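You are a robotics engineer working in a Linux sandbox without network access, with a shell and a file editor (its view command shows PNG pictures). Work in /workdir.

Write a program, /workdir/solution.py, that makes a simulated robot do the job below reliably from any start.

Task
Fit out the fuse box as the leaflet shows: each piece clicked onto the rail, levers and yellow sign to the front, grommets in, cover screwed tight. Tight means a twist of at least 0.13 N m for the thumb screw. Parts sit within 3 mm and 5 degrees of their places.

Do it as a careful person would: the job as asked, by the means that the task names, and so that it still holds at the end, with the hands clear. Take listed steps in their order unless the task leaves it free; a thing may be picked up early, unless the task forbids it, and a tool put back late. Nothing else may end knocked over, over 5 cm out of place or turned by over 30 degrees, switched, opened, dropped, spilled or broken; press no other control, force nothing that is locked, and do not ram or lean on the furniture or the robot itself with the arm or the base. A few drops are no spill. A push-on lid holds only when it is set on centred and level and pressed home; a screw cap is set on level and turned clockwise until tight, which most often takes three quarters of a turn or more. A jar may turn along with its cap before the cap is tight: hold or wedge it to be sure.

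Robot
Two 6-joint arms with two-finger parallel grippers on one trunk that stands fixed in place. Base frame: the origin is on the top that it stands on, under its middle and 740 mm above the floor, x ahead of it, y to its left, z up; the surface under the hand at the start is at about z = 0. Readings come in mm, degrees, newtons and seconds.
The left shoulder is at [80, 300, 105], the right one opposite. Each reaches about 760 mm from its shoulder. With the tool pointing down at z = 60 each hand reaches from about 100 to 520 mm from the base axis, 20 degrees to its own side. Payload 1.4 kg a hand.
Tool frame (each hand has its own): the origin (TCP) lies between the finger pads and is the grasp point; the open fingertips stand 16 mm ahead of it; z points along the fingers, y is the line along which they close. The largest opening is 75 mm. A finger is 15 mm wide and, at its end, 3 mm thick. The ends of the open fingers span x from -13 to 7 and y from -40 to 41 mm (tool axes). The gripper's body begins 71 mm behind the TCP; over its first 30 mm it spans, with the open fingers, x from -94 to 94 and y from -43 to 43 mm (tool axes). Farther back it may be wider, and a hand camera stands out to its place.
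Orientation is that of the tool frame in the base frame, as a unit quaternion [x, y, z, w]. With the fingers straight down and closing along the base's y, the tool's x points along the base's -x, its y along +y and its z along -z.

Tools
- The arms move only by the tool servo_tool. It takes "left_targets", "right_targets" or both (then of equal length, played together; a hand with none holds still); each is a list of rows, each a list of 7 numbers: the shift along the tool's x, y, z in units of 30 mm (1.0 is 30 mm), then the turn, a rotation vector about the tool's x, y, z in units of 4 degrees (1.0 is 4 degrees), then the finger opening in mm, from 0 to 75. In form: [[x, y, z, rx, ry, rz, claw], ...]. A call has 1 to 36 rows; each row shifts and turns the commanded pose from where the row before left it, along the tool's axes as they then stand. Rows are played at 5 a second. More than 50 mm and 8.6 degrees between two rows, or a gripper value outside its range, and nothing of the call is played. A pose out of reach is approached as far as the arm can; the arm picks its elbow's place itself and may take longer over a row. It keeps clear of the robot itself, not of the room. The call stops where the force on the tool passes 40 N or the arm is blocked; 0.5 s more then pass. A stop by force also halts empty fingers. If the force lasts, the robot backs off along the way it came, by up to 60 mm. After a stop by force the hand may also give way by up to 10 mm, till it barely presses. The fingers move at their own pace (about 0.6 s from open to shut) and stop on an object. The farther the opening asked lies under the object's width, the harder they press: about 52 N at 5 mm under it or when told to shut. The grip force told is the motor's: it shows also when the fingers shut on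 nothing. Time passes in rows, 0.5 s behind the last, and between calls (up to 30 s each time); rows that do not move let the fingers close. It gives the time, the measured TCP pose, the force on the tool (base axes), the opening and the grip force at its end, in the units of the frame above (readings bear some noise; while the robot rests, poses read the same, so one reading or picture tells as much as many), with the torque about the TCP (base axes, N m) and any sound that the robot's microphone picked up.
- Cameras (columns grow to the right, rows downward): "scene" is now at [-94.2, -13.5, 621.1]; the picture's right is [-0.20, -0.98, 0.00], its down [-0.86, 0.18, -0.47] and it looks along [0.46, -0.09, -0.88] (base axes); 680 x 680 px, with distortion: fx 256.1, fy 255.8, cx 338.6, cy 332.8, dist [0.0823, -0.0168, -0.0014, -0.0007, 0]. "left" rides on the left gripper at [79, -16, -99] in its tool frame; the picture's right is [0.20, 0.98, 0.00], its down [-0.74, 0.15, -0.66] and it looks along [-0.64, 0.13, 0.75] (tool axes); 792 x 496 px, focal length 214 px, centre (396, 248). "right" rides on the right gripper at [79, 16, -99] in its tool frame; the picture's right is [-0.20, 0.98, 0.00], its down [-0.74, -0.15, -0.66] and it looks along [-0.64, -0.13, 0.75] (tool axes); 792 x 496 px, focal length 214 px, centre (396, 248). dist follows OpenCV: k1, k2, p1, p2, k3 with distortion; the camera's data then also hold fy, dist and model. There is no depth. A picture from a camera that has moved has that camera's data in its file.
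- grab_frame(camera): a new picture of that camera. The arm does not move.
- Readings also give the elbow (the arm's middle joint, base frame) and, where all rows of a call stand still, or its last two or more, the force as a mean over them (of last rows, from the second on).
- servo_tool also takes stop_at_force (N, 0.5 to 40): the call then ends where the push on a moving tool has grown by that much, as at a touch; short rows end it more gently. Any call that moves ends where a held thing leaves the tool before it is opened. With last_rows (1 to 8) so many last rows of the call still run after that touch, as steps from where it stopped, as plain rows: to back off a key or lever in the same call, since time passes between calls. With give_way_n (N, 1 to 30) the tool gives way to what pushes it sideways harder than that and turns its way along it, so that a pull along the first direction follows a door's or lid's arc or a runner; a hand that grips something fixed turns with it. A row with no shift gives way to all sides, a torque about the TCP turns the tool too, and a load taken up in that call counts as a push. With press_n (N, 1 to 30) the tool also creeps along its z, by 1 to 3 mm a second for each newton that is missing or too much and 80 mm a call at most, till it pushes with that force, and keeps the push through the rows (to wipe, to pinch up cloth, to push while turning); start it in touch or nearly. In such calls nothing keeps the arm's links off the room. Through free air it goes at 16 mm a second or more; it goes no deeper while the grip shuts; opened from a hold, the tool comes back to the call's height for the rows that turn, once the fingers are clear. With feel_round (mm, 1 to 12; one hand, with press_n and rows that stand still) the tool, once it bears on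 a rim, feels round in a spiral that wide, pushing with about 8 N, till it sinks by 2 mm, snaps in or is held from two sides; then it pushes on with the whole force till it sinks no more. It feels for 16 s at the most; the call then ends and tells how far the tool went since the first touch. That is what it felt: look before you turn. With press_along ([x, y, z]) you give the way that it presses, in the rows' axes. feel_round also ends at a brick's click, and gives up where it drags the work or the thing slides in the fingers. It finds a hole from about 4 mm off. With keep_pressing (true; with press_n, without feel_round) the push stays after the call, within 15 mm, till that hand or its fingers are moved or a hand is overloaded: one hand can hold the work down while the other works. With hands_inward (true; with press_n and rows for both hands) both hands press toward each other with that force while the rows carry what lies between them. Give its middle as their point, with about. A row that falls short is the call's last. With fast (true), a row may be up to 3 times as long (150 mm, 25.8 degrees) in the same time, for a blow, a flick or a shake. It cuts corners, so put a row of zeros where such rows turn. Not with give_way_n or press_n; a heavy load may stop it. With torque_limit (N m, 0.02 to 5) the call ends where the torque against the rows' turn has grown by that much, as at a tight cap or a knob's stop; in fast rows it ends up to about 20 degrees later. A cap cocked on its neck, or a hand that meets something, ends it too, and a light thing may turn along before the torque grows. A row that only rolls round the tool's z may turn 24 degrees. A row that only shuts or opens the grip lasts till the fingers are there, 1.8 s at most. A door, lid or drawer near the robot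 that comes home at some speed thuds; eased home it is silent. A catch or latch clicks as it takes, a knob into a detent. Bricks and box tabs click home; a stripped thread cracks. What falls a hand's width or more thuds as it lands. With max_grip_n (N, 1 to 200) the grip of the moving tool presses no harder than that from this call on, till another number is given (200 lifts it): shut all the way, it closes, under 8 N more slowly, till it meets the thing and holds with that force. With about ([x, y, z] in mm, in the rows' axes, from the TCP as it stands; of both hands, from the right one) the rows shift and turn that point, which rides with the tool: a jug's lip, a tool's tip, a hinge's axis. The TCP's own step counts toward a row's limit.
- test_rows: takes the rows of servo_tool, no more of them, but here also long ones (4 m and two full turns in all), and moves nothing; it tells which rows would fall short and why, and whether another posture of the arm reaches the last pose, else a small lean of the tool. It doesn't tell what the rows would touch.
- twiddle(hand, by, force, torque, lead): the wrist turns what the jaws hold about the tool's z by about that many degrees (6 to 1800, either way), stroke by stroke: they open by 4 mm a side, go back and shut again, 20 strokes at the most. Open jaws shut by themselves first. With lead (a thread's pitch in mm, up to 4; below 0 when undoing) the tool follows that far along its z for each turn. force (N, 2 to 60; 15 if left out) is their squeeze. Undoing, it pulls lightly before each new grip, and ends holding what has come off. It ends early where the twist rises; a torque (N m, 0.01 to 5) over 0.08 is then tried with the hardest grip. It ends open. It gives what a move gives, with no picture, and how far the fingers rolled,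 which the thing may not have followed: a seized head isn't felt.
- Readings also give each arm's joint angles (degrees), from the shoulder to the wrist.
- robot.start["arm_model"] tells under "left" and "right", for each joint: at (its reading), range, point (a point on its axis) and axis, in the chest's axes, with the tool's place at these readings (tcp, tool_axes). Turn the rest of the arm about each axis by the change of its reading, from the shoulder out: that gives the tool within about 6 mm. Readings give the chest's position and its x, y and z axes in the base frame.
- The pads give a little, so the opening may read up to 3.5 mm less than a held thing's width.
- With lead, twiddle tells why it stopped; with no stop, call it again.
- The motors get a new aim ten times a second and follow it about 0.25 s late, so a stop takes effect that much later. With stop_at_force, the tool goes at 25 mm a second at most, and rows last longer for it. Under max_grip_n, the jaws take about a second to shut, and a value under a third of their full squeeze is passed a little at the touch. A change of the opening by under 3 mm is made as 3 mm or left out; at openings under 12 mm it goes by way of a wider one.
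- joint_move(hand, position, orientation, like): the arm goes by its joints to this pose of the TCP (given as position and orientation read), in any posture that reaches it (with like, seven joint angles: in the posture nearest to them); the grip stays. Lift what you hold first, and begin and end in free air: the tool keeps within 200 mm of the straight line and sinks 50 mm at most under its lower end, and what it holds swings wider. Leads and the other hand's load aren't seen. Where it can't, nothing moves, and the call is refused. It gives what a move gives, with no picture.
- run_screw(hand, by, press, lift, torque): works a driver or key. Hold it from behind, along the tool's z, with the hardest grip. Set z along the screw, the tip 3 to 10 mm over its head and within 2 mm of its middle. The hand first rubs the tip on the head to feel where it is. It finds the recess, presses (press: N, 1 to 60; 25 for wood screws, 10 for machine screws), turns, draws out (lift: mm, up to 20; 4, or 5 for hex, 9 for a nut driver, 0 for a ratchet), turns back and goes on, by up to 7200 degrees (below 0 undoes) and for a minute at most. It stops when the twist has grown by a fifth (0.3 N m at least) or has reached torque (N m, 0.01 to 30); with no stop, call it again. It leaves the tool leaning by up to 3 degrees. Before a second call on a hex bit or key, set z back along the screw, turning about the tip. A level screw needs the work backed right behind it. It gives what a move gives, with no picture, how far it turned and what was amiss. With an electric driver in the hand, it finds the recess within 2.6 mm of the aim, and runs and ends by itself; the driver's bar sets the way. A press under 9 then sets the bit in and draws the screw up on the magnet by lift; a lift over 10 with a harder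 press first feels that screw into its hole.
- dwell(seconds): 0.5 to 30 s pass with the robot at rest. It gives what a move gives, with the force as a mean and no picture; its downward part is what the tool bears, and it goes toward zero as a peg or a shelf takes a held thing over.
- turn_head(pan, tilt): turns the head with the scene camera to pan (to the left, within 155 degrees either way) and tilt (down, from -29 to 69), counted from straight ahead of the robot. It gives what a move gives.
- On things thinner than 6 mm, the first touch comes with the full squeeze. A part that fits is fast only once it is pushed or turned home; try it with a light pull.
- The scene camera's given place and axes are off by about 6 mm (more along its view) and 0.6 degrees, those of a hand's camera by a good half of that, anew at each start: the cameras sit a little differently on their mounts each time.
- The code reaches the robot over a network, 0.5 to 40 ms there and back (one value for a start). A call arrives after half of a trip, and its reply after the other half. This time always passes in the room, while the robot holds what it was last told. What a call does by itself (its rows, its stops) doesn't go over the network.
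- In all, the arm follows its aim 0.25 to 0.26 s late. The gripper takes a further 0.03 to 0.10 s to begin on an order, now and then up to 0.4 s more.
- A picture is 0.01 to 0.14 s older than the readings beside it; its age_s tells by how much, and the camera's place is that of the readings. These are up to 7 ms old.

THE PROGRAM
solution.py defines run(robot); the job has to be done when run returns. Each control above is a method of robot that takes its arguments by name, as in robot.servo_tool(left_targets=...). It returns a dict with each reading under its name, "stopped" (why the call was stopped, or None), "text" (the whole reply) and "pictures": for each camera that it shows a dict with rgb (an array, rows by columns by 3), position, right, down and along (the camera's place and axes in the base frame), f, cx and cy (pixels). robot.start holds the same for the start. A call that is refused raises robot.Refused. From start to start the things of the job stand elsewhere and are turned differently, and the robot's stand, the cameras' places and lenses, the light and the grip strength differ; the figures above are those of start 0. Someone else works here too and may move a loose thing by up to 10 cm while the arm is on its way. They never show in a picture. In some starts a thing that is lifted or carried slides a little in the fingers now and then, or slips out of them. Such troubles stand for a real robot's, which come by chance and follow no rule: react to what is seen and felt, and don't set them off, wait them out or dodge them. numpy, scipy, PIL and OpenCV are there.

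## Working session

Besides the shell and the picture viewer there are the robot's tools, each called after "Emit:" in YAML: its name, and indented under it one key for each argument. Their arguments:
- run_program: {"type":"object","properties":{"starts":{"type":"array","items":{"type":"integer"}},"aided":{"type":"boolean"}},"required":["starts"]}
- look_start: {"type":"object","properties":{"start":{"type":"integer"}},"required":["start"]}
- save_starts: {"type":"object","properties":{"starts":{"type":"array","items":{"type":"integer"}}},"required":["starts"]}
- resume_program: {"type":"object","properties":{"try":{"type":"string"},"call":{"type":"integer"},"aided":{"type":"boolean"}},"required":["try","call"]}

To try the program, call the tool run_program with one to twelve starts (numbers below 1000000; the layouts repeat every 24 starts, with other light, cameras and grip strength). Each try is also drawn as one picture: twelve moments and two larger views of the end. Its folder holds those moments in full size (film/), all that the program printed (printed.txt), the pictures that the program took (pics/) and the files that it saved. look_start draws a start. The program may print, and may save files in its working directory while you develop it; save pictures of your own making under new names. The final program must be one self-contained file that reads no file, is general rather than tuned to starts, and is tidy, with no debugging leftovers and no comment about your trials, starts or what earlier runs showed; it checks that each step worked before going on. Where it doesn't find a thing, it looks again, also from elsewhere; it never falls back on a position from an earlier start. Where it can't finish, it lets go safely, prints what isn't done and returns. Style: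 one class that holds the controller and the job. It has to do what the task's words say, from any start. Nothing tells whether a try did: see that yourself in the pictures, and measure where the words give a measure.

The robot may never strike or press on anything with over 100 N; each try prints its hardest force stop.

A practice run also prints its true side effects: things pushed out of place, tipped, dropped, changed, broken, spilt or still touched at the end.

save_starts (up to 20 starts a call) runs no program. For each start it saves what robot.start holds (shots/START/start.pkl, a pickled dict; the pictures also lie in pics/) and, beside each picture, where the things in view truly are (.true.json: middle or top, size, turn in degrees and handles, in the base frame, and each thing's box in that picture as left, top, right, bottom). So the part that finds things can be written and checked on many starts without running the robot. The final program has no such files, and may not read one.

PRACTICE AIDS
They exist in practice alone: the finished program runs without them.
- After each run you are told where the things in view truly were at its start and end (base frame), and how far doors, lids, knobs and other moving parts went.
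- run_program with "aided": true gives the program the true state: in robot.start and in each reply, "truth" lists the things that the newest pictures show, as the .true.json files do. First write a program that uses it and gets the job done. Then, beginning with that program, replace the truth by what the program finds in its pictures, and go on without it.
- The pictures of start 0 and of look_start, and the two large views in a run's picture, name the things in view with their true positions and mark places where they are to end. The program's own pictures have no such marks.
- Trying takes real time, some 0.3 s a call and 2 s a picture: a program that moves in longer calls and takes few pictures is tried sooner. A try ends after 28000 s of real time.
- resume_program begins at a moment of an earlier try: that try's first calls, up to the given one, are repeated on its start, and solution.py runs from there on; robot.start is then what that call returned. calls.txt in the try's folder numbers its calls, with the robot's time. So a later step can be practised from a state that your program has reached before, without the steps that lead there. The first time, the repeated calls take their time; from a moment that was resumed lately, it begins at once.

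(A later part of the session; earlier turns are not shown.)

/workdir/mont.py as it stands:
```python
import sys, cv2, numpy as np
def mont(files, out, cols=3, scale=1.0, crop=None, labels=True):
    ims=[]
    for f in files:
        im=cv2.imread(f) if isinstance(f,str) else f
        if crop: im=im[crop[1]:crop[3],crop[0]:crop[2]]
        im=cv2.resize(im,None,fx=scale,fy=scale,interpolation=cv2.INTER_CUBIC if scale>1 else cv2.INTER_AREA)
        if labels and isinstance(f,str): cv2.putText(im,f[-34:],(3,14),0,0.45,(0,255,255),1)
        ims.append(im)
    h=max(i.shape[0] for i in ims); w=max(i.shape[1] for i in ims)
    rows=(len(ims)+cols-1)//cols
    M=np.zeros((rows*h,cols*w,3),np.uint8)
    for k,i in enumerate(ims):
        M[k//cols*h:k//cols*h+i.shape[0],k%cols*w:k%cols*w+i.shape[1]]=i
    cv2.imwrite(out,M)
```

```bash
cd /workdir && cat off.py && cat harness.py && grep -n "on top\|dragged" runs/060_start94/log.txt | head -24 | cut -c1-260
```

```text
from harness import *
from ov import folder,load,draw,bodies
from mont import mont
def offline(run,state=None,k=None):
    f=folder(run); S=sorted(glob.glob(f+'/state_*.pkl'),key=os.path.getmtime)
    s=object.__new__(FuseBoxFitter); s.mishaps=[]; s.__dict__.update(pickle.load(open(f+'/state_%s.pkl'%state if state else S[-1],'rb')))
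    k=k or s.k; m=pickle.load(open(f+'/log/%03d.pkl'%k,'rb')); s.reading=m['reading']
    for t in s.things:
        if t.kind!=UNKNOWN: t.shape=model(t.kind).shape
    return s
def why(s,thing,pose=None):
    s.chart(thing); G=model(thing.kind).grasps
    for p in symmetries(thing.kind,levelled(thing.kind,thing.pose if pose is None else pose))[:2]:
      for g in G:
        t=p@g.pose
        if t[2,2]>-.3: continue
        q,sl=s.inverse(t); qb,sb=s.inverse(t@shift(z=-24))
        if sl>-3: print('  w%d lean %4d down %.2f slack %.1f back %.1f room %.1f %.1f'%(g.width,g.lean,t[2,2],sl,sb,*s.clearance(np.array([q,qb]),round(g.width)+9)),q.round())
def why2(s,thing,top=6):
    s.chart(thing); G=model(thing.kind).grasps; R=[]
    for p in symmetries(thing.kind,levelled(thing.kind,thing.pose))[:2]:
      for g in G:
        t=p@g.pose; q,sl=s.inverse(t); sb=s.inverse(t@shift(z=-24))[1]
        if t[2,2]>-.3: continue
        skin=gripper(s.hand,round(g.width)+9).skin; P=carry(t,skin); give=np.where(skin[:,2]>-14,2.5,0); a=np.minimum(s.gaps(P)+give,P[:,2]+2*give); k=a.argmin()
        room=s.clearance(q[None],round(g.width)+9)[0] if sl>0 else a[k]
        R.append((min(room-4.5,min(sl,sb+1)-3.5),'  w%d/%d lean %4d slack %.1f %.1f room %.1f hand %.1f at tool %s world %s'%(g.width,round(g.width)+9,g.lean,sl,sb,room,a[k],skin[k].round(),P[k].round())))
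    for _,l in sorted(R,reverse=True)[:top]: print(l)
import os
os.environ['OPENBLAS_NUM_THREADS']='1'
import sys,time,pickle,re,json,glob,traceback
import core
from core import *
cv2.setNumThreads(1)
np.set_printoptions(precision=1,suppress=True,linewidth=220)
KIND={'isolator':ORDER[0],'trip switch':ORDER[1],'cooker trip':ORDER[2],'ring trip':ORDER[3],'heater trip':ORDER[4],'shed trip':ORDER[5],'lighting trip':ORDER[6],'blanking piece':ORDER[8],'cable grommet':GROMMET,'fuse box cover':COVER,'thumb screw':SCREW,'leaflet':LEAFLET}
def true_pose(t):
    k=KIND[t['name']]; m=model(k); mid=m.shape.middle
    if k==LEAFLET: return shift(*t['centre'][:2])@turn(Z,t['yaw'])
    R=turn(Z,t['yaw'])
    if t['tilt']>45: R=R@turn(Y,90)@turn(Z,180) if k in CAPS else R@turn(Y,90)
    return shift(*t['centre'])@R@shift(*-mid)
def fmt(M):
    return '%s ypr%s'%(M[:3,3],Rotation.from_matrix(M[:3,:3]).as_euler('ZYX',degrees=True) if abs(M[2,0])<.8 else np.array([np.degrees(np.arctan2(M[1,2],M[0,2])),M[2,0]*90]))
class Spy:
    """counts calls, prints sounds and stops"""
    def __init__(s,robot): s.r=robot; s.start=robot.start; s.Refused=robot.Refused; s.n=0; s.pics=0; s.truth=None; s.clock=robot.start['clock']
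    def __getattr__(s,name):
        f=getattr(s.r,name)
        def g(**kw):
            r=f(**kw); s.n+=1; s.clock=r.get('clock',s.clock)
            if name=='grab_frame': s.truth=r.get('truth'); s.pics+=1
            for l in r['text'].split('\n'):
                if name in('servo_tool','joint_move') and l and not re.match('clock|left|right|chest|head |stopped',l): print('   [%d] %s'%(s.n,l[:300]))
            if r.get('stopped'): print('   [%d] STOP %s'%(s.n,r['stopped'][:300]))
            return r
        return g
class Dev(FuseBoxFitter):
    def __init__(s,robot):
        spy=Spy(robot)
        if 'left' not in spy.start.get('pictures',{}) or 'right' not in spy.start.get('pictures',{}):
            spy.start=dict(spy.start,pictures=pickle.load(open('/workdir/shots/0/start.pkl','rb'))['pictures'])
        super().__init__(spy); s.t0=time.time(); s.k=0; os.makedirs('log',exist_ok=True)
    def play(s,path,**o):
        a0=s.arm.aim.copy(); q0=s.motors()
        try: return super().play(path,**o)
        finally:
            P=np.vstack([s.true_joints(a0),path]); open('plays.txt','a').write(' '.join('%.3f'%x for x in np.r_[s.robot.n,s.hand=='left',bool(s.held),bool(s.reading['stopped']),s.arm.exact,s.arm.aim,s.motors(),a0,q0,P[-1]-P[max(len(P)-4,0)],s.reading[s.hand+'_ft_force']])+'\n')
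    def say(s,*a): print('%d t%.0f'%(s.robot.n,s.robot.clock),*a,flush=True)
    def record(s,view,cam):
        view.k=s.k=s.k+1
        cv2.imwrite('log/%03d.png'%view.k,(view.image[:,:,::-1]*255).round().astype('u1'))
        view.meta=dict(motors=getattr(view,'motors',None),mount=s.arm.mount,zero=s.arm.zero,cam=cam,pose=view.pose,focal=view.focal,centre=view.centre,tool=getattr(view,'tool',None),width=s.width,hand=s.hand,truth=s.robot.truth,call=s.robot.n,reading={k:v for k,v in s.reading.items() if k not in('pictures','text','truth')},arms={h:(a.stand,a.zero) for h,a in s.arms.items()},
            things=[(t.kind,t.pose,t.seated) for t in s.things if t.kind!=UNKNOWN],held=s.held and s.held.kind,fits=[])
        s.dump(view)
    def dump(s,view): pickle.dump(view.meta,open('log/%03d.pkl'%view.k,'wb'))
    def note(s,view,kind,pose): view.meta['fits'].append((kind,pose)); s.dump(view)
    def look(s):
        v=super().look(); s.record(v,s.hand); return v
    def look_round(s,*a):
        V=super().look_round(*a)
        for v in V: s.record(v,'scene')
        return V
    def identify(s,view,place):
        f=super().identify(view,place)
        s.say('#%d id'%view.k,place.mean(0)[:2],len(place),'->',f and f.kind,'|',' '.join('%s %.2f/%d/%.2f/%.1f'%(t.kind[:4],t.support,t.count,t.alike,t.share) for t in s.trials if t.support>.35))
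        if f: s.note(view,f.kind,f.pose)
        return f
    def audit(s,n):
        seen={}
        for c in ('scene','left','right'):
            for t in json.load(open('/workdir/shots/%d/pics/000_%s.true.json'%(n%24,c)))['things']: seen[tuple(t['centre'])]=t
        for t in s.things:
            T=[x for x in seen.values() if KIND[x['name']]==t.kind]
            if T:
                c=carry(t.pose,t.shape.middle); x=min(T,key=lambda x:norm(x['centre']-c)); print('  map %-8s err %s %s | y%d t%d f%.1f'%(t.kind[:8],c-x['centre'],fmt(t.pose).split('ypr')[1],x['yaw'],x['tilt'],t.facing))
            else: print('  map',t.kind,carry(t.pose,t.shape.middle))
        print('  missing',s.missing(),'bench',to_vector(s.bench.pose)[5],s.bench.reach,len(s.walls))
    def truly(s,thing):
        c=carry(thing.pose,thing.shape.middle); T=[t for t in s.robot.truth or [] if KIND[t['name']]==thing.kind]
        if not T: return ''
        t=min(T,key=lambda t:norm(t['centre']-c)); return 'TRUE %s y%d t%d err %s'%(t['centre'],t['yaw'],t['tilt'],c-t['centre'])
    def sight_box(s,view,*a):
        f=super().sight_box(view,*a); s.note(view,BOX,f.pose); s.say('#%d box %.2f n%d'%(view.k,f.support,f.count),to_vector(inv(s.box.pose)@f.pose)); return f
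    def refresh(s,view,thing,*a):
        p=thing.pose; ok=super().refresh(view,thing,*a); s.note(view,thing.kind,thing.pose)
        s.say('#%d see'%view.k,thing.kind,ok,'%.2f'%core.LAST.support,'moved',to_vector(inv(p)@thing.pose),'facing %.1f'%thing.facing,s.truly(thing)); return ok
    def measure_grip(s,view):
        g=s.grip; f=super().measure_grip(view); s.note(view,s.held.kind,f.pose); s.say('#%d grip %.2f n%d'%(view.k,f.support,f.count),to_vector(s.grip@inv(g)),'w',s.width); return f
    def plan(s,thing,*a):
        t=time.time(); p=super().plan(thing,*a); s.say('plan',thing.kind,s.hand,'cost %.1f'%p.cost,'lean',p.grasp.lean,'w',p.grasp.width,'final' if p.final else fmt(p.target),'%.1fs'%(time.time()-t)); return p
    def state(s,tag,box=None,seat=None):
        r=s.reading; h=s.hand; e=''
        if s.held: e=s.offset((s.box.pose if box is None else box)@(np.eye(4) if seat is None else seat))
        s.say(tag,e,'lag',(s.forward(s.aimed())-s.tool())[:3,3],'F',r[h+'_ft_force'],'w',s.width)
    def settle(s,goal,tolerance=1.,point=(0,0,0),tries=5):
        n=s.robot.n; e0=norm(carry(goal,point)-carry(s.tool(),point)); super().settle(goal,tolerance,point,tries)
        if s.verbose: s.say('  settle %.1f -> %.1f (%.1f deg) in %d'%(e0,norm(carry(goal,point)-carry(s.tool(),point)),apart(goal,s.tool())[1],s.robot.n-n))
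    verbose=False
    def trace(s,tag,home):
        if tag=='stand': t=s.trials[0]; s.say('  stand %.2f/%d/%.2f'%(t.support,t.count,t.alike))
        elif home is None: s.state(tag) if tag in('on top','dragged') else s.say(tag)
        else: s.state(tag,home)
    def mark(s,name):
        if name=='stock': s.audit(s.number)
        s.checkpoint(name)
    number=int(os.getcwd().split('start')[-1]) if 'start' in os.getcwd() else 0
    def plan_drag(s,thing):
        w,t=super().plan_drag(thing)
        if w is not None: s.say('DRAG',thing.kind,thing.pose[:2,3],w[:2],'lean %.0f'%np.degrees(np.arccos(-t[2,2])),'ytilt %.2f'%t[2,1])
        return w,t
    def plan_snatch(s,thing):
        p=super().plan_snatch(thing)
        if np.isfinite(p.cost): s.say('SNATCH cost %.1f slant %.0f w %.0f'%(p.cost,2*p.grasp.cost,p.grasp.width),s.inverse(p.start@p.grasp.pose)[0])
        return p
    def lookout(s,thing,tool):
        q=super().lookout(thing,tool)
        if q is not None: s.say('LOOKOUT',thing.kind)
        return q
    def pass_on(s,thing):
        s.say('PASS',thing.kind,thing.pose[:2,3]); super().pass_on(thing)
    def sight_leaflet(s,view):
        L=s.loose(LEAFLET)[0]; e=L.edges; super().sight_leaflet(view)
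        if L.edges>e: s.say('#%d leaflet'%view.k,int(L.edges),s.truly(L))
    def recover(s,thing):
        s.say('RECOVER',thing and thing.kind,'held',bool(s.held),'w',s.width,'tool',s.tool()[:3,3])
        if thing and not s.held:
            s.look(); s.say('  truth',[(t['centre'],t['yaw'],t['tilt']) for t in s.robot.truth or [] if KIND[t['name']]==thing.kind])
        super().recover(thing)
    def first(s,kind): return [t for t in s.things if t.kind==kind and not t.seated][0]
    def checkpoint(s,name):
        d={k:v for k,v in s.__dict__.items() if k not in('robot','reading','heights','bulky','t0','troubles')}
        d['_n']=s.robot.n; pickle.dump(d,open('state_%s.pkl'%name,'wb')); s.say('CHECKPOINT',name,'call',s.robot.n)
    def restore(s,path):
        s.__dict__.update(pickle.load(open(path,'rb'))); s.robot.n=s.__dict__.pop('_n',0)
        s.fitter=s.__dict__.get('_fitter',min(SIDE,key=lambda h:norm(BASE[h]-s.box.pose[:3,3])))
        s.lost=s.__dict__.get('lost'); s.helper=[h for h in SIDE if h!=s.fitter][0]
        for t in s.things:
            t.askew=getattr(t,'askew',False)
            if t.kind!=UNKNOWN: t.shape=model(t.kind).shape
    def cheat(s,start,box):
        """coarse map from the saved truth"""
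        seen={}
        for c in ('scene','left','right'):
            for t in json.load(open('/workdir/shots/%d/pics/000_%s.true.json'%(start%24,c)))['things']: seen[tuple(t['centre'])]=t
        s.box=s.add(BOX,box)
        for t in seen.values(): s.add(KIND[t['name']],true_pose(t))
        s.add(HOLDER,box@shift(440,-60))
        s.bench=Record(pose=np.eye(4),reach=np.array([700,1100,100,400])); s.surveying=False
_track=core.track
def track(*a,**k):
    core.LAST=_track(*a,**k); return core.LAST
core.track=track

def full(robot,state=None,first=0,cls=None):
    out=sys.stdout; sys.stdout=open('log.txt','w',buffering=1)
    s=(cls or Dev)(robot)
    try:
        if state:
            s.restore(state); steps=s.steps()[first:]; s.steps=lambda: steps; s.take_stock=lambda: None; s.audit=lambda n: None
            s.checkpoint=lambda name: Dev.checkpoint(Bare(s),name)
        s.work()
    except Exception: traceback.print_exc(file=sys.stdout); print('Stopped: CRASH')
    s.say('END cpu %.0f'%time.process_time()); sys.stdout.close(); sys.stdout=out
    L=[l.strip()[:48] for l in open('log.txt') if re.match('Trying|Stopped|The fuse|While|.*END cpu|.*DRAG|.*PASS|.*SNATCH|.*LOOKOUT|.*heard: (pop|thud|crack)',l)]
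    print(' | '.join('%s%s'%(l.replace('Trying again: ',''),' x%d'%len(g) if len(g)>1 else '') for l,g in ((l,list(g)) for l,g in itertools.groupby(L)))[-600:])
def Bare(s):
    b=object.__new__(Dev); b.__dict__.update({k:v for k,v in s.__dict__.items() if not callable(v) or k=='robot'}); return b
def after_slip(run,state,k,kind,where):
    """a Dev class that begins with the map of picture k and a thing lost at a place"""
    class D(Dev):
        def restore(s,path):
            super().restore(path); m=pickle.load(open('/workdir/runs/%s/log/%03d.pkl'%(run,k),'rb')); s.things=[]
            for kd,p,seated in m['things']:
                t=Record(kind=kd,pose=p,shape=model(kd).shape,seated=seated,askew=False,facing=5.,edges=200); s.things.append(t)
                if kd==BOX: s.box=t
            s.arm.aim,s.arm.exact,s.arm.opening=s.motors(),False,round(s.width); s.k=k
            t=min(s.loose(kind),key=lambda t:norm(centre_of(t)-where)); t.pose=shift(*np.array(where)-centre_of(t))@t.pose; s.recover(t)
    return D
269:619 t1126 on top  lag [-10.  -12.9 -31.4] F [2.1, 8.0, 4.3] w 8.3
270:620 t1132 dragged  lag [ -8.3 -13.6 -13.6] F [2.3, 4.2, -0.8] w 8.6
275:630 t1148 on top  lag [ -6.9 -14.7 -30.9] F [-1.0, -1.5, 3.3] w 9.6
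276:631 t1154 dragged  lag [ -9.3 -13.3 -13.3] F [1.2, 3.3, 1.7] w 9.6
281:643 t1172 on top  lag [ -6.1 -14.8 -30.4] F [-3.7, -8.3, 2.3] w 9.0
282:644 t1178 dragged  lag [ -9.6 -13.7 -13.3] F [2.2, 4.3, 1.1] w 9.0
287:656 t1197 on top  lag [ -7.8 -14.8 -31. ] F [1.5, 2.0, 3.9] w 10.2
288:657 t1202 dragged  lag [ -8.8 -13.5 -13.6] F [2.1, 3.0, 0.9] w 10.2
293:669 t1220 on top  lag [ -7.4 -14.8 -31. ] F [0.9, 2.3, 4.8] w 9.9
294:670 t1226 dragged  lag [ -9.5 -13.  -13.6] F [2.7, 2.3, 1.9] w 10.2
299:682 t1244 on top  lag [ -7.3 -15.5 -31. ] F [1.2, 2.6, 4.0] w 9.9
300:683 t1250 dragged  lag [ -9.3 -12.2 -13.3] F [2.6, 3.0, 1.3] w 10.2
309:700 t1283 on top  lag [ -7.7 -13.4 -31.1] F [0.3, 1.2, 3.7] w 10.2
310:701 t1288 dragged  lag [ -9.2 -13.2 -13.8] F [2.5, 5.6, 2.2] w 10.2
315:713 t1307 on top  lag [ -6.4 -13.5 -31.2] F [1.5, 2.3, 3.4] w 10.2
316:714 t1312 dragged  lag [ -9.2 -12.3 -13.6] F [2.8, 3.0, 1.1] w 10.2
321:725 t1330 on top  lag [ -6.3 -13.9 -30.7] F [-1.4, -2.7, 2.4] w 10.2
322:726 t1335 dragged  lag [ -9.7 -14.2 -13.3] F [2.6, 2.7, 1.1] w 10.2
327:738 t1353 on top  lag [ -6.9 -14.7 -31.5] F [1.9, 3.5, 4.1] w 9.9
328:739 t1359 dragged  lag [ -8.9 -13.  -13.4] F [2.3, 2.4, 0.3] w 10.2
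333:751 t1376 on top  lag [ -7.6 -15.2 -30.7] F [0.0, 0.5, 4.1] w 10.2
334:752 t1382 dragged  lag [ -9.3 -14.3 -13.2] F [1.9, 2.2, 1.3] w 10.2
339:764 t1400 on top  lag [ -7.3 -13.3 -31.1] F [-0.1, 0.6, 2.2] w 10.2
340:765 t1406 dragged  lag [-10.2 -13.8 -13.4] F [1.8, 3.1, 1.5] w 10.2
```

```bash
cd /workdir && sed -n 1,321p src/2_shapes.py | grep -n "" | sed -n 95,321p | cut -d: -f2-
```

```text
def half_width(kind):
    return 17.7 if kind in WIDE else 8.7


def piece_parts(kind):
    """The first part is the coloured cap; the lever is towards -y."""
    half = half_width(kind)
    xs = (-half, half)
    parts = [(grid(xs, (-22.5, 22.5), (52, NOSE)), CAPS[kind]), (grid(xs, (-40.5, 40.5), (4, SHOULDER)), WHITE),
             (grid(xs, (-22.5, 22.5), (SHOULDER - 1, 52)), WHITE)]
    for s in BOTH:
        foot = ((40.5, 0), (40.5, 5), (17.9, 5), (17.9, 1.5), (19.4, 0))
        parts.append((np.array([(x, s * y, z) for x in xs for y, z in foot]), WHITE))
    if kind != 'blanking piece':
        parts += [(grid((4.2 - half, half - 4.2), (-15.7, -9.2), (NOSE, 69.7)),
                   WHITE if kind == 'black shed trip' else BLACK),
                  (decal((2.8 - half, half - 2.8), (-17, 2), NOSE), BLACK)]
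        parts += [(disc(x, 32 * s, 4.2, (SHOULDER, SHOULDER + .05), 10), DARK)
                  for s in BOTH for x in ((-9, 9) if kind in WIDE else (0,))]
    return parts


def box_parts():
    height = (12, RIM)
    parts = [(grid((-165, 165), (-85, 85), (0, 12.4)), (.36, .22, .15)),
             (grid((-149, 149), (-74, 74), (12, FLOOR)), (.68, .68, .66)),
             (grid((-150, 150), (-75, -72), height), WHITE), (grid((-150, 150), (72, 75), (12, 46.2)), WHITE),
             (grid((-47.2, 47.2), (72, 75), (44, RIM)), WHITE),
             (grid((-109, 109), (-17.5, 17.5), (RAIL_TOP - 2, RAIL_TOP)), (.52, .49, .34))]
    for s in BOTH:
        parts += [(grid((150 * s, 147 * s), (-75, 75), height), WHITE),
                  (grid((72.8 * s, 150 * s), (72, 75), (44, RIM)), WHITE),
                  (disc(POST_X * s, 0, 7.2, height), WHITE), (disc(POST_X * s, 0, 2.5, (RIM, RIM + .05), 10), BLACK),
                  (grid((100 * s, 106.5 * s), (-20, 20), (RAIL_TOP - 1, 35.2)), (.5, .5, .52))]
    return parts + [(decal((18 * k - 6, 18 * k + 6), (-2.5, 2.5), RAIL_TOP), (.36, .35, .31)) for k in range(-5, 6)]


def cover_parts():
    parts = [(decal((-125, -55), (-66, -38), PLATE), (.9, .8, .2))]
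    for s in BOTH:
        for xs, ys in (((-150, 150), (23.5 * s, 75 * s)), ((100 * s, 150 * s), (-24, 24))):
            parts += [(grid(xs, ys, (0, PLATE - .1)), (.6, .6, .6)), (grid(xs, ys, (PLATE - .1, PLATE)), WHITE)]
        parts += [(grid((-34, 34), (46 * s, 58 * s), (PLATE, 20)), WHITE),
                  (disc(POST_X * s, 0, 3.2, (PLATE, PLATE + .05), 10), DARK)]
    return parts


def grommet_parts():
    """Two flanges with rounded corners and edges, and the groove between them."""
    def rim(radius, ys):
        return np.vstack([disc(x, z, radius, ys, 8) for x, z in grid((-13.8, 13.8), (3, 23.8))])[:, (X, Z, Y)]

    rubber = (.18, .18, .18)
    return ([(np.vstack([rim(3, (2.6 * s, 5.85 * s)), rim(2.3, (1.9 * s, 6.55 * s))]), rubber) for s in BOTH]
            + [(grid((-12.5, 12.5), (-3, 3), (3, 26.2)), (.06, .06, .06)), (decal((-12.4, 12.4), (-2, 2), 26.2), rubber)])


def screw_parts():
    return [(disc(0, 0, 9.3, (NECK, HEAD), 40), METAL), (disc(0, 0, 6, (SHANK, NECK + 1), 24), METAL),
            (disc(0, 0, 2.0, (0, SHANK + 1), 14), METAL)]


def holder_parts():
    grey = (.31, .31, .32)
    return ([(grid((-40, 40), (-13, 13), (0, 14)), grey), (grid((-54, 54), (-8, 8), (0, 2)), grey)]
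            + [(disc(48 * s, 0, 3.8, (2, 3), 12), (.65, .63, .6)) for s in BOTH]
            + [(disc(*stand[:2, 3], 3.0, (14, 14.05), 10), (.05, .05, .05)) for stand in STANDS])


@functools.lru_cache
def loaded_holder(screws):
    return solid(holder_parts() + [(carry(stand, corners), colour) for stand in STANDS[:screws]
                                   for corners, colour in screw_parts()], 2)


def leaflet_parts():
    """A board that leans back on a foot and a strut, cut into strips so that its heights follow the slope."""
    cuts = [grid((-210, 210), (140 * t - 96.5, 140 * t - 93), (265 * t,)) for t in np.linspace(0, 1, 17)]
    strut = np.array([(x, y, z) for x in (-130, 130) for y, z in ((0, 0), (88, 0), (0, 170))])
    return ([(np.vstack(pair), WHITE) for pair in zip(cuts, cuts[1:])]
            + [(grid((-210, 210), (-94, 96.5), (0, 2.5)), WHITE), (strut, WHITE)])


# ---------------------------------------------------------------- grasps

TIP = np.array([0, 0, 15.0])
FINGER = np.array([(7, 16), (-7, 16), (-29, -12), (-61, -50), (7, -50)], float)     # tool x, z


def pinches(site, width, face, barred, leans, cost=0.0):
    """Grasps that close along the y axis of a site in a thing.

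    For each lean from the site's -z, and for both ways round, the fingers are set so that
    they cover most of the face and stay out of what is barred. Both are rectangles
    (x, x, z, z) of the site.
    """
    inner = grid(np.arange(-30, 7, 1.5), np.arange(-10, 15.5, 1.5))
    inner = inner[inner[:, 0] > np.interp(inner[:, 1], FINGER[3:0:-1, 1], FINGER[3:0:-1, 0])]
    edge = np.vstack([np.linspace(a, b, 30) for a, b in zip(FINGER, np.roll(FINGER, -1, 0))])
    xs, zs = np.arange(face[0] - 20, face[1] + 20, .5), np.arange(face[2] - 20, face[3] + 20, .5)
    middle = np.reshape(face, (2, 2)).mean(1)

    def count(points, x0, x1, z0, z1):
        x, z = xs[:, None] + points[:, 0], zs[:, None] + points[:, 1]
        return ((x > x0) & (x < x1)).astype('f4') @ ((z > z0) & (z < z1)).astype('f4').T

    grasps = []
    for lean, way in itertools.product(leans, (0, 180)):
        tool = turn(Y, 180 + lean) @ turn(Z, way)
        plane = tool[np.ix_((X, Z), (X, Z))].T
        area = count(inner @ plane, *face) * 1.5 ** 2
        blocked = sum(count(edge @ plane, *part) for part in barred) > 0
        pad = middle - np.array([-2, 5]) @ plane
        merit = np.where(blocked, -np.inf, area - 12 * np.hypot(xs[:, None] - pad[0], zs - pad[1]))
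        i, k = np.unravel_index(merit.argmax(), merit.shape)
        if area[i, k] > 55:
            pose = site @ shift(xs[i], 0, zs[k]) @ tool
            grasps.append(Record(pose=pose, held=pose, width=width, lean=lean, cost=cost + 150 / area[i, k], seats=False))
    return grasps


FAR = 500
MIRROR = (np.eye(4), turn(Z, 180))


@functools.lru_cache
def piece_grasps(half):
    grasps = []
    for side in MIRROR:
        across_nose = pinches(side, 45, (-half, half, SHOULDER, NOSE),
                              [(-half - 2, half + 2, -FAR, SHOULDER + 2)] + [(half - 2, FAR, -FAR, NOSE + 3)],
                              (12, 0, -12, -24, -36, -44, -50, -56, -66, -78, -90, -105, -120, -130, -136))
        for grasp in across_nose:
            lever = abs((grasp.pose @ inv(FLANGE) - grasp.pose)[X, 3])
            grasp.seats = side is MIRROR[0] and grasp.lean >= -24 and lever < 85
            grasp.cost += grasp.seats * lever / 40
        grasps += across_nose
        for end in BOTH:
            site = side @ shift(0, 0, SHOULDER / 2) @ turn(X, -90 * end)
            across_end = pinches(site, SHOULDER, (-half, half, 22.5, 40.5),
                                 [(-half - 2, half + 2, -FAR, 25), (half - 2.5, FAR, -FAR, FAR)],
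                                 (-46, -54, -70, -90, -110, -126, -134), cost=1.0)
            grasps += across_end
    return grasps + pinches(turn(Z, 90), 2 * half, (-22.5, 22.5, 40, NOSE), [], (-50, -35, -18, 0, 18, 35, 50), cost=1.0)


@functools.lru_cache
def side_grasps(half):
    """Grasps on the flat sides of a piece, near its rim, from all round."""
    return [grasp for x, z in ((-28, 14), (0, 14), (28, 14), (-28, 34), (28, 34), (0, 50))
            for grasp in pinches(turn(Z, 90), 2 * half, (x - 11, x + 11, z - 10, z + 10), [], range(-180, 180, 15))]


def all_round(site, width, face, cost):
    """Grasps on a face from all sides, with the fingers kept short of its far edges."""
    x0, x1, z0, z1 = face
    grasps = []
    for lean in (quarter + more for quarter in range(-180, 180, 90) for more in (0, 22, 40, 50, 68)):
        x, _, z = turn(Y, 180 + lean)[:3, Z]
        beyond = (((x1 - 2, FAR, -FAR, FAR), x), ((-FAR, x0 + 2, -FAR, FAR), -x),
                  ((-FAR, FAR, z1 - 2, FAR), z), ((-FAR, FAR, -FAR, z0 + 2), -z))
        grasps += pinches(site, width, face, [part for part, towards in beyond if towards > .5], (lean,), cost)
    return grasps


def seating(grasps, most):
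    for grasp in grasps:
        grasp.seats = abs(grasp.lean) <= most
    return grasps


@functools.lru_cache
def model(kind):
    """Shape of a kind of thing, the poses that it rests in, and its grasps."""
    upright, grasps, lies = [np.eye(4)], [], [(np.eye(4), 180)]
    if kind in CAPS:
        shape, grasps = solid(piece_parts(kind), 2), piece_grasps(half_width(kind))
        rests = upright + [shift(z=half_width(kind)) @ turn(Y, 90 * s) @ shift(z=-31) for s in BOTH]
        lies = lies + [(rests[1], 360)]
    elif kind == GROMMET:
        shape, middle = solid(grommet_parts(), 1.5), shift(z=13.4)
        rests = upright + [shift(z=height) @ way @ inv(middle) for height, way in (
            (6.6, turn(X, 90)), (6.6, turn(X, -90)), (16.8, turn(Y, 90)), (16.8, turn(Y, -90)), (13.4, turn(X, 180)))]
        lies = lies + [(rests[1], 180), (rests[3], 180)]
        grasps = seating(pinches(np.eye(4), 13.5, (-17, 17, 8, 26.8), [(-FAR, FAR, -FAR, 9)],
                                 (-45, -35, -22, -10, 0, 10, 22, 35, 45)), 45)
        grasps += (all_round(middle, 13.5, (-17, 17, -13.4, 13.4), 2)
                   + all_round(middle @ turn(Z, 90), 34, (-6.8, 6.8, -13.4, 13.4), 1)
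                   + all_round(middle @ turn(X, 90), 26.8, (-17, 17, -6.8, 6.8), 1))
    elif kind == SCREW:
        shape, rests = solid(screw_parts(), 1.5), [shift(z=9.3) @ turn(Y, 90) @ shift(z=-22), shift(z=3)]
        head = (-7, 7, NECK, HEAD)
        grasps = seating(pinches(np.eye(4), 18.6, head, [(-FAR, FAR, -FAR, 15), (7, FAR, -FAR, NECK)], (0, -15, -30))
                         + pinches(np.eye(4), 18.6, head, [(-FAR, FAR, -FAR, 15), (7.5, FAR, -FAR, FAR)],
                                   (-45, -52, -60, -75, -90, -105, -120, -135)), 60)
        lies = [(rests[0], 360)]
        for grasp in grasps:
            grasp.cost += 3 * (grasp.lean != 0)
        grasps += pinches(shift(z=HEAD / 2) @ turn(X, 90), HEAD, (-7, 7, -7, 7), [(7, FAR, -FAR, FAR)],
                          (-50, -70, -90, -110, -130), cost=4)
        grasps += pinches(np.eye(4), 18.6, head, [(-FAR, FAR, HEAD - 2, FAR), (7.5, FAR, -FAR, FAR)],
                          (-128, -135, -142), cost=5)
    elif kind == COVER:
        shape, rests = solid(cover_parts(), 4), upright
        for y, x in itertools.product((-52, 52), (-14, 0, 14)):
            grasps += seating(pinches(shift(x, y), 12, (-18, 18, PLATE, 20), [(-FAR, FAR, -FAR, PLATE + 2.5)],
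                                      (-30, -15, 0, 15, 30), cost=abs(x) / 14), 30)
    else:
        parts = {BOX: box_parts, HOLDER: holder_parts, LEAFLET: leaflet_parts}[kind]()
        shape, rests = solid(parts, {BOX: 5, HOLDER: 2, LEAFLET: 12}[kind]), upright
    hull = solid([(part, WHITE) for part in shape.parts if np.ptp(part, axis=0).min() > 1], 14)
    return Record(shape=shape, rests=rests, lies=lies, grasps=grasps, skin=np.vstack([hull.points, hull.corners[::2]]))


def levelled(kind, pose):
    """The resting pose next to this one."""
    thing = model(kind)
    up = pose[2, :3]
    rest = max(thing.rests, key=lambda rest: rest[2, 2] * up[2] if kind == SCREW and abs(up[2]) > .7
               else -abs(rest[2, 2]) if kind == SCREW else rest[2, :3] @ up)
    axis = Z if abs(rest[2, 2]) < .5 else X
    heading = np.degrees(np.arctan2(pose[1, axis], pose[0, axis]) - np.arctan2(rest[1, axis], rest[0, axis]))
    level = turn(Z, heading) @ rest
    return shift(*(carry(pose, thing.shape.middle) - carry(level, thing.shape.middle))[:2]) @ level
```

```bash
cd /workdir && cp -r src src_bak6 && sed -n 578,780p src/4_class.py && sed -n 1,60p src/1_geometry.py && grep -n "^def search" -A22 src/3_vision.py | head -70
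```

```text
        if len(self.arm.sightings) < 3:
            raise RuntimeError('the hand camera does not find the box')

    def refresh(self, view, thing):
        """Measures a thing on the bench anew. Tells whether it is still there."""
        shape, pose = thing.shape, resting(thing)
        spread = FREELY if thing.askew and thing.kind != SCREW else ON_BENCH
        for holder in self.loose(HOLDER) if thing.kind == SCREW and pose[Z, Z] > .7 else ():
            ways = apart(holder.pose @ STANDS, pose)[0]
            if ways.min() < 10 and self.refresh(view, holder):
                pose[:3, 3], spread = (holder.pose @ STANDS)[ways.argmin(), :3, 3], IN_HOLDER
        others = self.around(view, thing)
        fits = [track(view, shape, pose, others, spread)]
        if thing.kind == SCREW and pose[Z, Z] < .7:
            fits.append(search(view, shape, pose, [carry(pose, shape.middle)[:2]], np.arange(0, 360, 15), 15, others))
        fits = [found for found in fits if found.support > ENOUGH.get(thing.kind, .62) - .15]
        if fits:
            thing.pose = max(fits, key=lambda found: found.support + max(likeness(view, shape, found.pose, others), .3)).pose
            self.check_facing(view, thing)
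        return bool(fits)

    def sight_leaflet(self, view):
        """Measures the leaflet anew if a view shows more of it than any before."""
        leaflet, = self.loose(LEAFLET)
        found = track(view, leaflet.shape, leaflet.pose, self.around(view, leaflet), (15, 15, 2, .6, .6, 2))
        if found.support > .5 and found.count > max(leaflet.edges, 25):
            leaflet.pose, leaflet.edges = levelled(LEAFLET, found.pose), found.count

    def check_facing(self, view, thing):
        """Weighs which way round a lever or the cover's sign is."""
        if thing.kind == COVER or (thing.kind in CAPS and thing.kind != 'blanking piece'):
            other = thing.pose @ MIRROR[1]
            thing.facing += difference(view, thing.shape, thing.pose, other, self.around(view, thing))
            if thing.facing < 0:
                thing.pose, thing.facing = other, -thing.facing

    def measure_grip(self, view):
        """Finds how the held thing sits in the fingers. It may have slid or pivoted between them."""
        def merit(found):
            way, angle = apart(view.tool, found.pose @ inv(self.grip))
            return found.count ** .25 * found.support / (1 + .3 * (angle > 6) + min(way, 10) / 30)

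        thing, axes = self.held, view.tool @ turn(X, 90)
        others, pivoted = self.around(view, thing), about((-1, 0, 7), turn(Y, (0, -12, 12, -24, 24)))
        fits = [track(view, thing.shape, pose, others, IN_HAND, axes) for pose in view.tool @ pivoted @ self.grip]
        if thing.kind == SCREW:
            fits += [fit(view, thing.shape, view.tool @ self.grip, others, IN_HAND, axes, start, (3, 2, 2))
                     for start in view.tool @ shift(*grid(range(-6, 7, 3), (0,), range(-6, 7, 3)).T) @ self.grip]
        best = max(fits, key=merit)
        if best.support > .4:
            thing.pose, self.grip = best.pose, inv(view.tool) @ best.pose
        return best

    # ------------------------------------------------------------ finding the things

    def loose(self, *kinds):
        return [thing for thing in self.others(self.held) if thing.kind in (kinds or STOCK) and not thing.seated]

    def missing(self):
        """The kinds of which not all are accounted for."""
        known = [thing.kind for thing in self.things]
        return {kind for kind in STOCK if known.count(kind) < STOCK.count(kind)}

    def stray_points(self, view, margin):
        """Where on the bench a view shows edges that belong to nothing known."""
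        points = on_level(view, strays(view, self.around(view), margin), 10)
        return points[self.on_bench(points, 25 + .045 * norm(points, axis=1, keepdims=True))]

    def surplus(self, thing):
        return [other.kind for other in self.things].count(thing.kind) > STOCK.count(thing.kind)

    def identify(self, view, points):
        """Tries the shapes of the job on what shows these stray edges. Returns the kind and pose that fit best."""
        others, known = self.around(view), [thing.kind for thing in self.things]
        guesses = [(kind, model(kind).shape, *lie) for kind in (WIDE[0], ORDER[3], GROMMET, SCREW)
                   + (COVER,) * (COVER not in known) for lie in model(kind).lies]
        if HOLDER not in known:
            guesses += [(HOLDER, loaded_holder(screws), np.eye(4), 360 if screws == 1 else 180) for screws in range(3)]
        trials, sight = [], unit(points - view.pose[:3, 3])
        for kind, shape, rest, turns in guesses:
            yaws = np.arange(0, turns, min(15, 800 / shape.radius))
            found = search(view, shape, rest, [points.mean(0)[:2]], yaws, max(25, .9 * shape.radius), others)
            shown = in_sight(view, carry(found.pose, shape.corners), others).mean()
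            if found.support < .4 or shown < .65 and kind in (GROMMET, SCREW):
                continue
            if kind in CAPS:
                kind = cap_kind(view, kind, found.pose, others)
                if kind is None:
                    continue
                shape = model(kind).shape
                found = max((fit(view, shape, found.pose @ way, others, ON_BENCH) for way in MIRROR),
                            key=lambda result: result.count * result.support)
            found.kind, found.alike = kind, likeness(view, shape, found.pose, others)
            found.share = (cast([(shape, found.pose)], view.pose[:3, 3], sight, 4).body == 0).mean()
            trials.append(found)
        self.trials = trials
        good = [trial for trial in trials if trial.count > 25 and trial.share > .3 and trial.support > ENOUGH.get(trial.kind, .62)
                and trial.alike > {HOLDER: .3, SCREW: .4}.get(trial.kind, .45) and self.on_bench(trial.pose[:3, 3])]
        return max(good, key=lambda trial: trial.count * trial.support ** 2, default=None)

    def well_seen(self, view, kind, pose, *skip):
        skin = carry(pose, model(kind).skin)
        skin = skin[skin[:, 2] > .6 * skin[:, 2].max()]
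        return plain_to_see(view.pose[:3, 3], skin).all() and in_sight(view, skin, self.around(view, *skip)).mean() > .85

    def find_standing_screws(self, view):
        shape = model(SCREW).shape
        for pose in (holder.pose @ stand for holder in self.loose(HOLDER) for stand in STANDS):
            taken = any(apart(screw.pose, pose)[0] < 8 and screw.pose[Z, Z] > .7 for screw in self.loose(SCREW))
            if not taken and self.well_seen(view, SCREW, pose):
                found = track(view, shape, pose, self.around(view), (2, 2, 1, .6, .6, .1))
                self.trials = [Record(kind='stand', support=found.support, count=found.count, alike=likeness(view, shape, found.pose, self.around(view)), share=0)]; self.trace('stand', None)
                if found.support > .45 and found.count > 15:
                    self.add(SCREW, found.pose)

    def scan(self, view, place, radius, *skip):
        """Checks the known things that a view shows round a place, and adds new ones.

        Returns the points that it can make nothing of.
        """
        def near(points, more=0):
            return norm((points - place)[..., :2], axis=-1) < radius + more

        for thing in self.loose():
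            if (near(thing.pose[:3, 3], 30 + thing.shape.radius) and not any(thing is other for other in skip)
                    and self.well_seen(view, thing.kind, thing.pose, thing)
                    and (self.surveying or thing.kind != HOLDER)
                    and (self.surveying and self.surplus(thing) or not self.refresh(view, thing))):
                self.things = self.others(thing)
        puzzles = np.zeros((0, 3))
        for _ in range(16):
            if self.surveying:
                self.find_standing_screws(view)
            points = self.stray_points(view, 5)
            points = points[plain_to_see(view.pose[:3, 3], points) & ~within(points, puzzles, 3) & near(points)]
            points = points[densest(points, 35)]
            if len(points) < (12 if self.surveying else 40):
                break
            found = self.identify(view, points)
            if found:
                self.check_facing(view, self.add(found.kind, found.pose))
            else:
                puzzles = np.vstack([puzzles, points])
        return np.vstack([puzzles] + [centre_of(thing) for thing in self.loose() if self.surplus(thing)])

    def disturbed(self, view, place, thing):
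        """Tells whether, besides a thing, something has turned up near a place."""
        count = self.count
        self.scan(view, place, 100, thing)
        if not any(other is thing for other in self.things):
            raise RuntimeError('the %s is not as it was thought to be' % thing.kind)
        return self.count > count

    def survey(self, points, weights, wanted=STOCK, most=24):
        """Looks at points of the bench until they have been seen well, or the wanted kinds of things are all found.

        What stays a puzzle from several sides is charted as an unknown obstacle.
        """
        self.things = self.others(*[thing for thing in self.loose(UNKNOWN)
                                    if within([centre_of(thing)], points[weights > 0], 40)[0]])
        middle, radius = points.mean(0), norm(points - points.mean(0), axis=1).max() + 40
        self.surveying, eyes, failures = True, [], np.zeros(len(points))
        while len(eyes) < most and self.missing() & set(wanted):
            bodies = [(thing.shape, thing.pose) for thing in self.things]
            bodies += [(shape, np.eye(4)) for shape in robot_shapes()[0]]
            weights[(cast(bodies, ZENITH, unit(points - ZENITH), 12).body >= 0) & (weights < 2.5)] = 0
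            goal = self.best_vantage(points, weights, eyes)
            if goal is None:
                break
            eyes.append((self.forward(goal) @ self.arm.mount)[:3, 3])
            try:
                self.travel(self.forward(goal))
            except RuntimeError:
                continue
            view = self.look()
            self.sight_leaflet(view)
            puzzling = within(points, self.scan(view, middle, radius), 24)
            seen = plain_to_see(eyes[-1], points) & in_sight(view, points, self.around(view, *self.loose()), 5)
            failures = np.where(seen, (failures + 1) * puzzling, failures)
            weights[:] = np.where(puzzling, (7 - 2 * failures) * (failures < 3), weights * np.where(seen, 0, .97))
        self.things = self.others(*self.loose(UNKNOWN) * (not self.missing()))
        for point in points[failures >= 3] if self.missing() else ():
            self.add(UNKNOWN, np.eye(4), solid([(disc(*point[:2], 16, (0, LYING), 8), DARK)], 99))
        self.surveying = False

    def best_vantage(self, points, weights, eyes):
        """Joint angles for a view, from a new side, of the place with most weight. Gives up what can't be seen."""
        while True:
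            open_points = np.nonzero(weights)[0]
            focus = open_points[densest(points[open_points], 190, weights[open_points])]
            if weights[focus].sum() < 2.5:
                return None
            targets = points[self.random.choice(focus, 50, p=weights[focus] / weights[focus].sum())]
            q, merit = self.vantages(targets, 230)
            order, values = np.argsort(-merit.sum(1))[:80], []
            for k in order:
                eye = (self.forward(q[k]) @ self.arm.mount)[:3, 3]
                bodies = [(thing.shape, thing.pose) for thing in self.loose(BOX, LEAFLET)]
                bodies += zip(robot_shapes()[1:3], self.links(q[k]))
                free = cast(bodies, eye, unit(targets - eye), 6).depth > norm(targets - eye, axis=1)
                free &= plain_to_see(eye, targets)
                values.append(merit[k] @ free * min([1] + [norm(eye - other) / 100 for other in eyes]))
            if values and max(values) > 5:
"""Fits out the fuse box: grommets, rail pieces, cover and thumb screws.

Things are known by their shapes and found by matching those shapes to the edges
in the cameras' pictures. The box serves as a target for calibrating the arms. A
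planner chooses grasps, and sets a thing down on the bench for a new grasp where
no single grasp takes it to its place.

Lengths are in mm and angles in degrees; poses are 4 x 4 matrices. The box's frame
has x to the right, y to the back and z up, with its origin on the bench.
"""
import contextlib
import functools
import itertools
from types import SimpleNamespace as Record

import cv2
import numpy as np
from numpy.linalg import inv, norm
from scipy.optimize import least_squares
from scipy.sparse.csgraph import dijkstra
from scipy.spatial import ConvexHull, cKDTree
from scipy.spatial.transform import Rotation

X, Y, Z = 0, 1, 2


# ---------------------------------------------------------------- rigid motions

def shift(x=0.0, y=0.0, z=0.0):
    offset = np.stack(np.broadcast_arrays(x, y, z), -1)
    pose = np.zeros(offset.shape[:-1] + (4, 4)) + np.eye(4)
    pose[..., :3, 3] = offset
    return pose


def turn(axis, angle):
    angle = np.radians(angle)
    i, j = (axis + 1) % 3, (axis + 2) % 3
    pose = np.zeros(np.shape(angle) + (4, 4)) + np.eye(4)
    pose[..., i, i] = pose[..., j, j] = np.cos(angle)
    pose[..., j, i], pose[..., i, j] = np.sin(angle), -np.sin(angle)
    return pose


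def from_vector(vector):
    """The pose with this shift and rotation vector."""
    vector = np.asarray(vector, float)
    pose = shift(*vector.T[:3])
    pose[..., :3, :3] = Rotation.from_rotvec(np.radians(vector[..., 3:])).as_matrix()
    return pose


def to_vector(pose):
    rotation = np.degrees(Rotation.from_matrix(pose[..., :3, :3]).as_rotvec())
    return np.concatenate([pose[..., :3, 3], rotation], -1)


def carry(pose, points):
    """Points moved by a pose, or by each of many."""
    points = np.asarray(points)
250:def search(view, shape, rest, places, yaws, reach, others):
251-    """The best fit of a shape that rests on the bench near one of some places.
252-
253-    A small shape has few edges, so more starts are tried and its colours count too.
254-    """
255-    small, rest = shape.radius < 25, shift(*-carry(rest, shape.middle)[:2]) @ rest
256-    poses = [shift(*place) @ turn(Z, yaw) @ rest for place in places for yaw in yaws]
257-    trials = [sweep(view, shape, pose, others, np.eye(4), reach, 1.3 if small else 2) for pose in poses]
258-    starts = [pose for _, pose in sorted(trials, key=lambda trial: -trial[0])[:7 if small else 3]]
259-    if shape.shiny.all():
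260-        starts[4:] = glints(view, shape, poses, others, reach)[:4]
261-    fits = [fit(view, shape, pose, others, LOOSELY, reaches=(4 if small else 7, 4, 3, 2, 2)) for pose in starts]
262-    return max(fits, key=lambda found: found.support + likeness(view, shape, found.pose, others) if small
263-               else found.count * found.support)
264-
265-
266:def search_askew(view, kind, place, reach, others):
267-    """The best few fits of a thing that lies or leans, any way up, on what is at the height of a place."""
268-    shape, ups, fits = model(kind).shape, grid(*[np.arange(-2, 3)] * 3), []
269-    ups = ups[(abs(ups).max(1) == 2) & (ups @ (5, 1, 0) >= 0) & ((ups[:, Y] == 0) | (kind != SCREW))]
270-    for up in ups[ups.min(1) >= 0] if kind == GROMMET else ups:
271-        rest = from_vector([0, 0, 0, *Rotation.align_vectors((0, 0, 1), up)[0].as_rotvec(degrees=True)])
272-        rest = shift(z=place[Z] - carry(rest, shape.corners)[:, Z].min()) @ rest
273-        fits.append(search(view, shape, rest, [place[:2]], np.arange(0, 360, 18), reach, others))
274-
275-    def merit(found):
276-        return -found.count ** .5 * found.support * max(likeness(view, shape, found.pose, others, True), .1)
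277-
278-    fits = [fit(view, shape, found.pose @ way, others, FREELY, reaches=(7, 5, 3, 2, 2))
279-            for found in sorted(fits, key=merit)[:8] for way in MIRROR[:1 + (kind in CAPS)]]
280-    return sorted(fits, key=merit)[:4]
281-
282-
283-def triangulate(views, shape, pose, bodies):
284-    """Corrects a pose found in the first of some views, above all its depth, by the others."""
285-    sight = unit(carry(pose, shape.middle) - views[0].pose[:3, 3])
286-    pose = max(shift(*np.outer(sight, np.arange(-54, 30, 4))) @ pose,
287-               key=lambda pose: sum(sweep(view, shape, pose, others, view.pose, 4)[0]
288-                                    for view, others in zip(views[1:], bodies[1:])))
```

```bash
cd /workdir && for f in runs/05[3-9]*/log.txt runs/060*/log.txt; do n=$(grep -c DRAG $f); [ $n -gt 0 ] && [ $n -lt 20 ] && echo $f && grep DRAG $f | cut -c1-100; done | head -50; grep -n "POST_X\|^STANDS\|^BOTH" src/*.py | cut -c1-150
```

```text
runs/055_start72/log.txt
181 t484 DRAG red isolator [393.  -30.3] [ 42.4 -42.4] lean 0 ytilt 0.00
runs/055_start76/log.txt
143 t362 DRAG red isolator [503.1 708.7] [-77.9 -45. ] lean 40 ytilt 0.00
runs/055_start77/log.txt
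897 t1661 DRAG thumb screw [ 407.2 -518.1] [-9.1 33.8] lean 0 ytilt -0.00
908 t1687 DRAG thumb screw [ 412.3 -482.3] [30.3 17.5] lean 4 ytilt -0.02
runs/055_start78/log.txt
749 t1318 DRAG thumb screw [ 219.4 -111.8] [-42.4  42.4] lean 4 ytilt 0.00
runs/055_start82/log.txt
604 t1114 DRAG green lighting trip [367.3 369.1] [  0. 130.] lean 0 ytilt 0.00
runs/060_start84/log.txt
245 t562 DRAG yellow trip switch [224.8 334.6] [ -0. -35.] lean 0 ytilt 0.00
278 t642 DRAG yellow trip switch [224.3 333.8] [ -0. -35.] lean 0 ytilt 0.00
312 t734 DRAG yellow trip switch [224.6 331. ] [ -0. -35.] lean 0 ytilt 0.00
343 t821 DRAG yellow trip switch [224.5 329.7] [ -0. -35.] lean 0 ytilt 0.00
376 t908 DRAG yellow trip switch [224.9 328.2] [ -0. -35.] lean 0 ytilt 0.00
407 t982 DRAG yellow trip switch [224.8 327. ] [ -0. -35.] lean 0 ytilt 0.00
437 t1061 DRAG yellow trip switch [224.5 325.6] [ -0. -35.] lean 0 ytilt 0.00
runs/060_start85/log.txt
753 t1420 DRAG thumb screw [ 183.4 -122. ] [-24.7  24.7] lean 0 ytilt 0.00
runs/060_start88/log.txt
402 t962 DRAG blue heater trip [558.9 654.9] [-33.8  -9.1] lean 36 ytilt 0.00
runs/060_start91/log.txt
196 t528 DRAG yellow trip switch [491.2 775.5] [ -65.  -112.6] lean 44 ytilt 0.00
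255 t632 DRAG orange cooker trip [376.6 889.2] [-30.3 -17.5] lean 44 ytilt -0.35
runs/060_start92/log.txt
630 t1168 DRAG green lighting trip [417.8 803.4] [ -65.  -112.6] lean 44 ytilt 0.00
src/2_shapes.py:12:RIM, RAIL_TOP, POST_X, NOTCH_X, WALL_Y = 70.2, 23.5, 132.0, 60.0, 73.5
src/2_shapes.py:15:BOTH = (-1, 1)
src/2_shapes.py:16:STANDS = shift((-27, 27), 0, 3)     # of the screws in their holder
src/2_shapes.py:128:                  (disc(POST_X * s, 0, 7.2, height), WHITE), (disc(POST_X * s, 0, 2.5, (RIM, RIM + .05), 10), BLACK),
src/2_shapes.py:139:                  (disc(POST_X * s, 0, 3.2, (PLATE, PLATE + .05), 10), DARK)]
src/5_job.py:261:        posts = [shift(POST_X * side, 0, RIM - 7) for side in BOTH]
```

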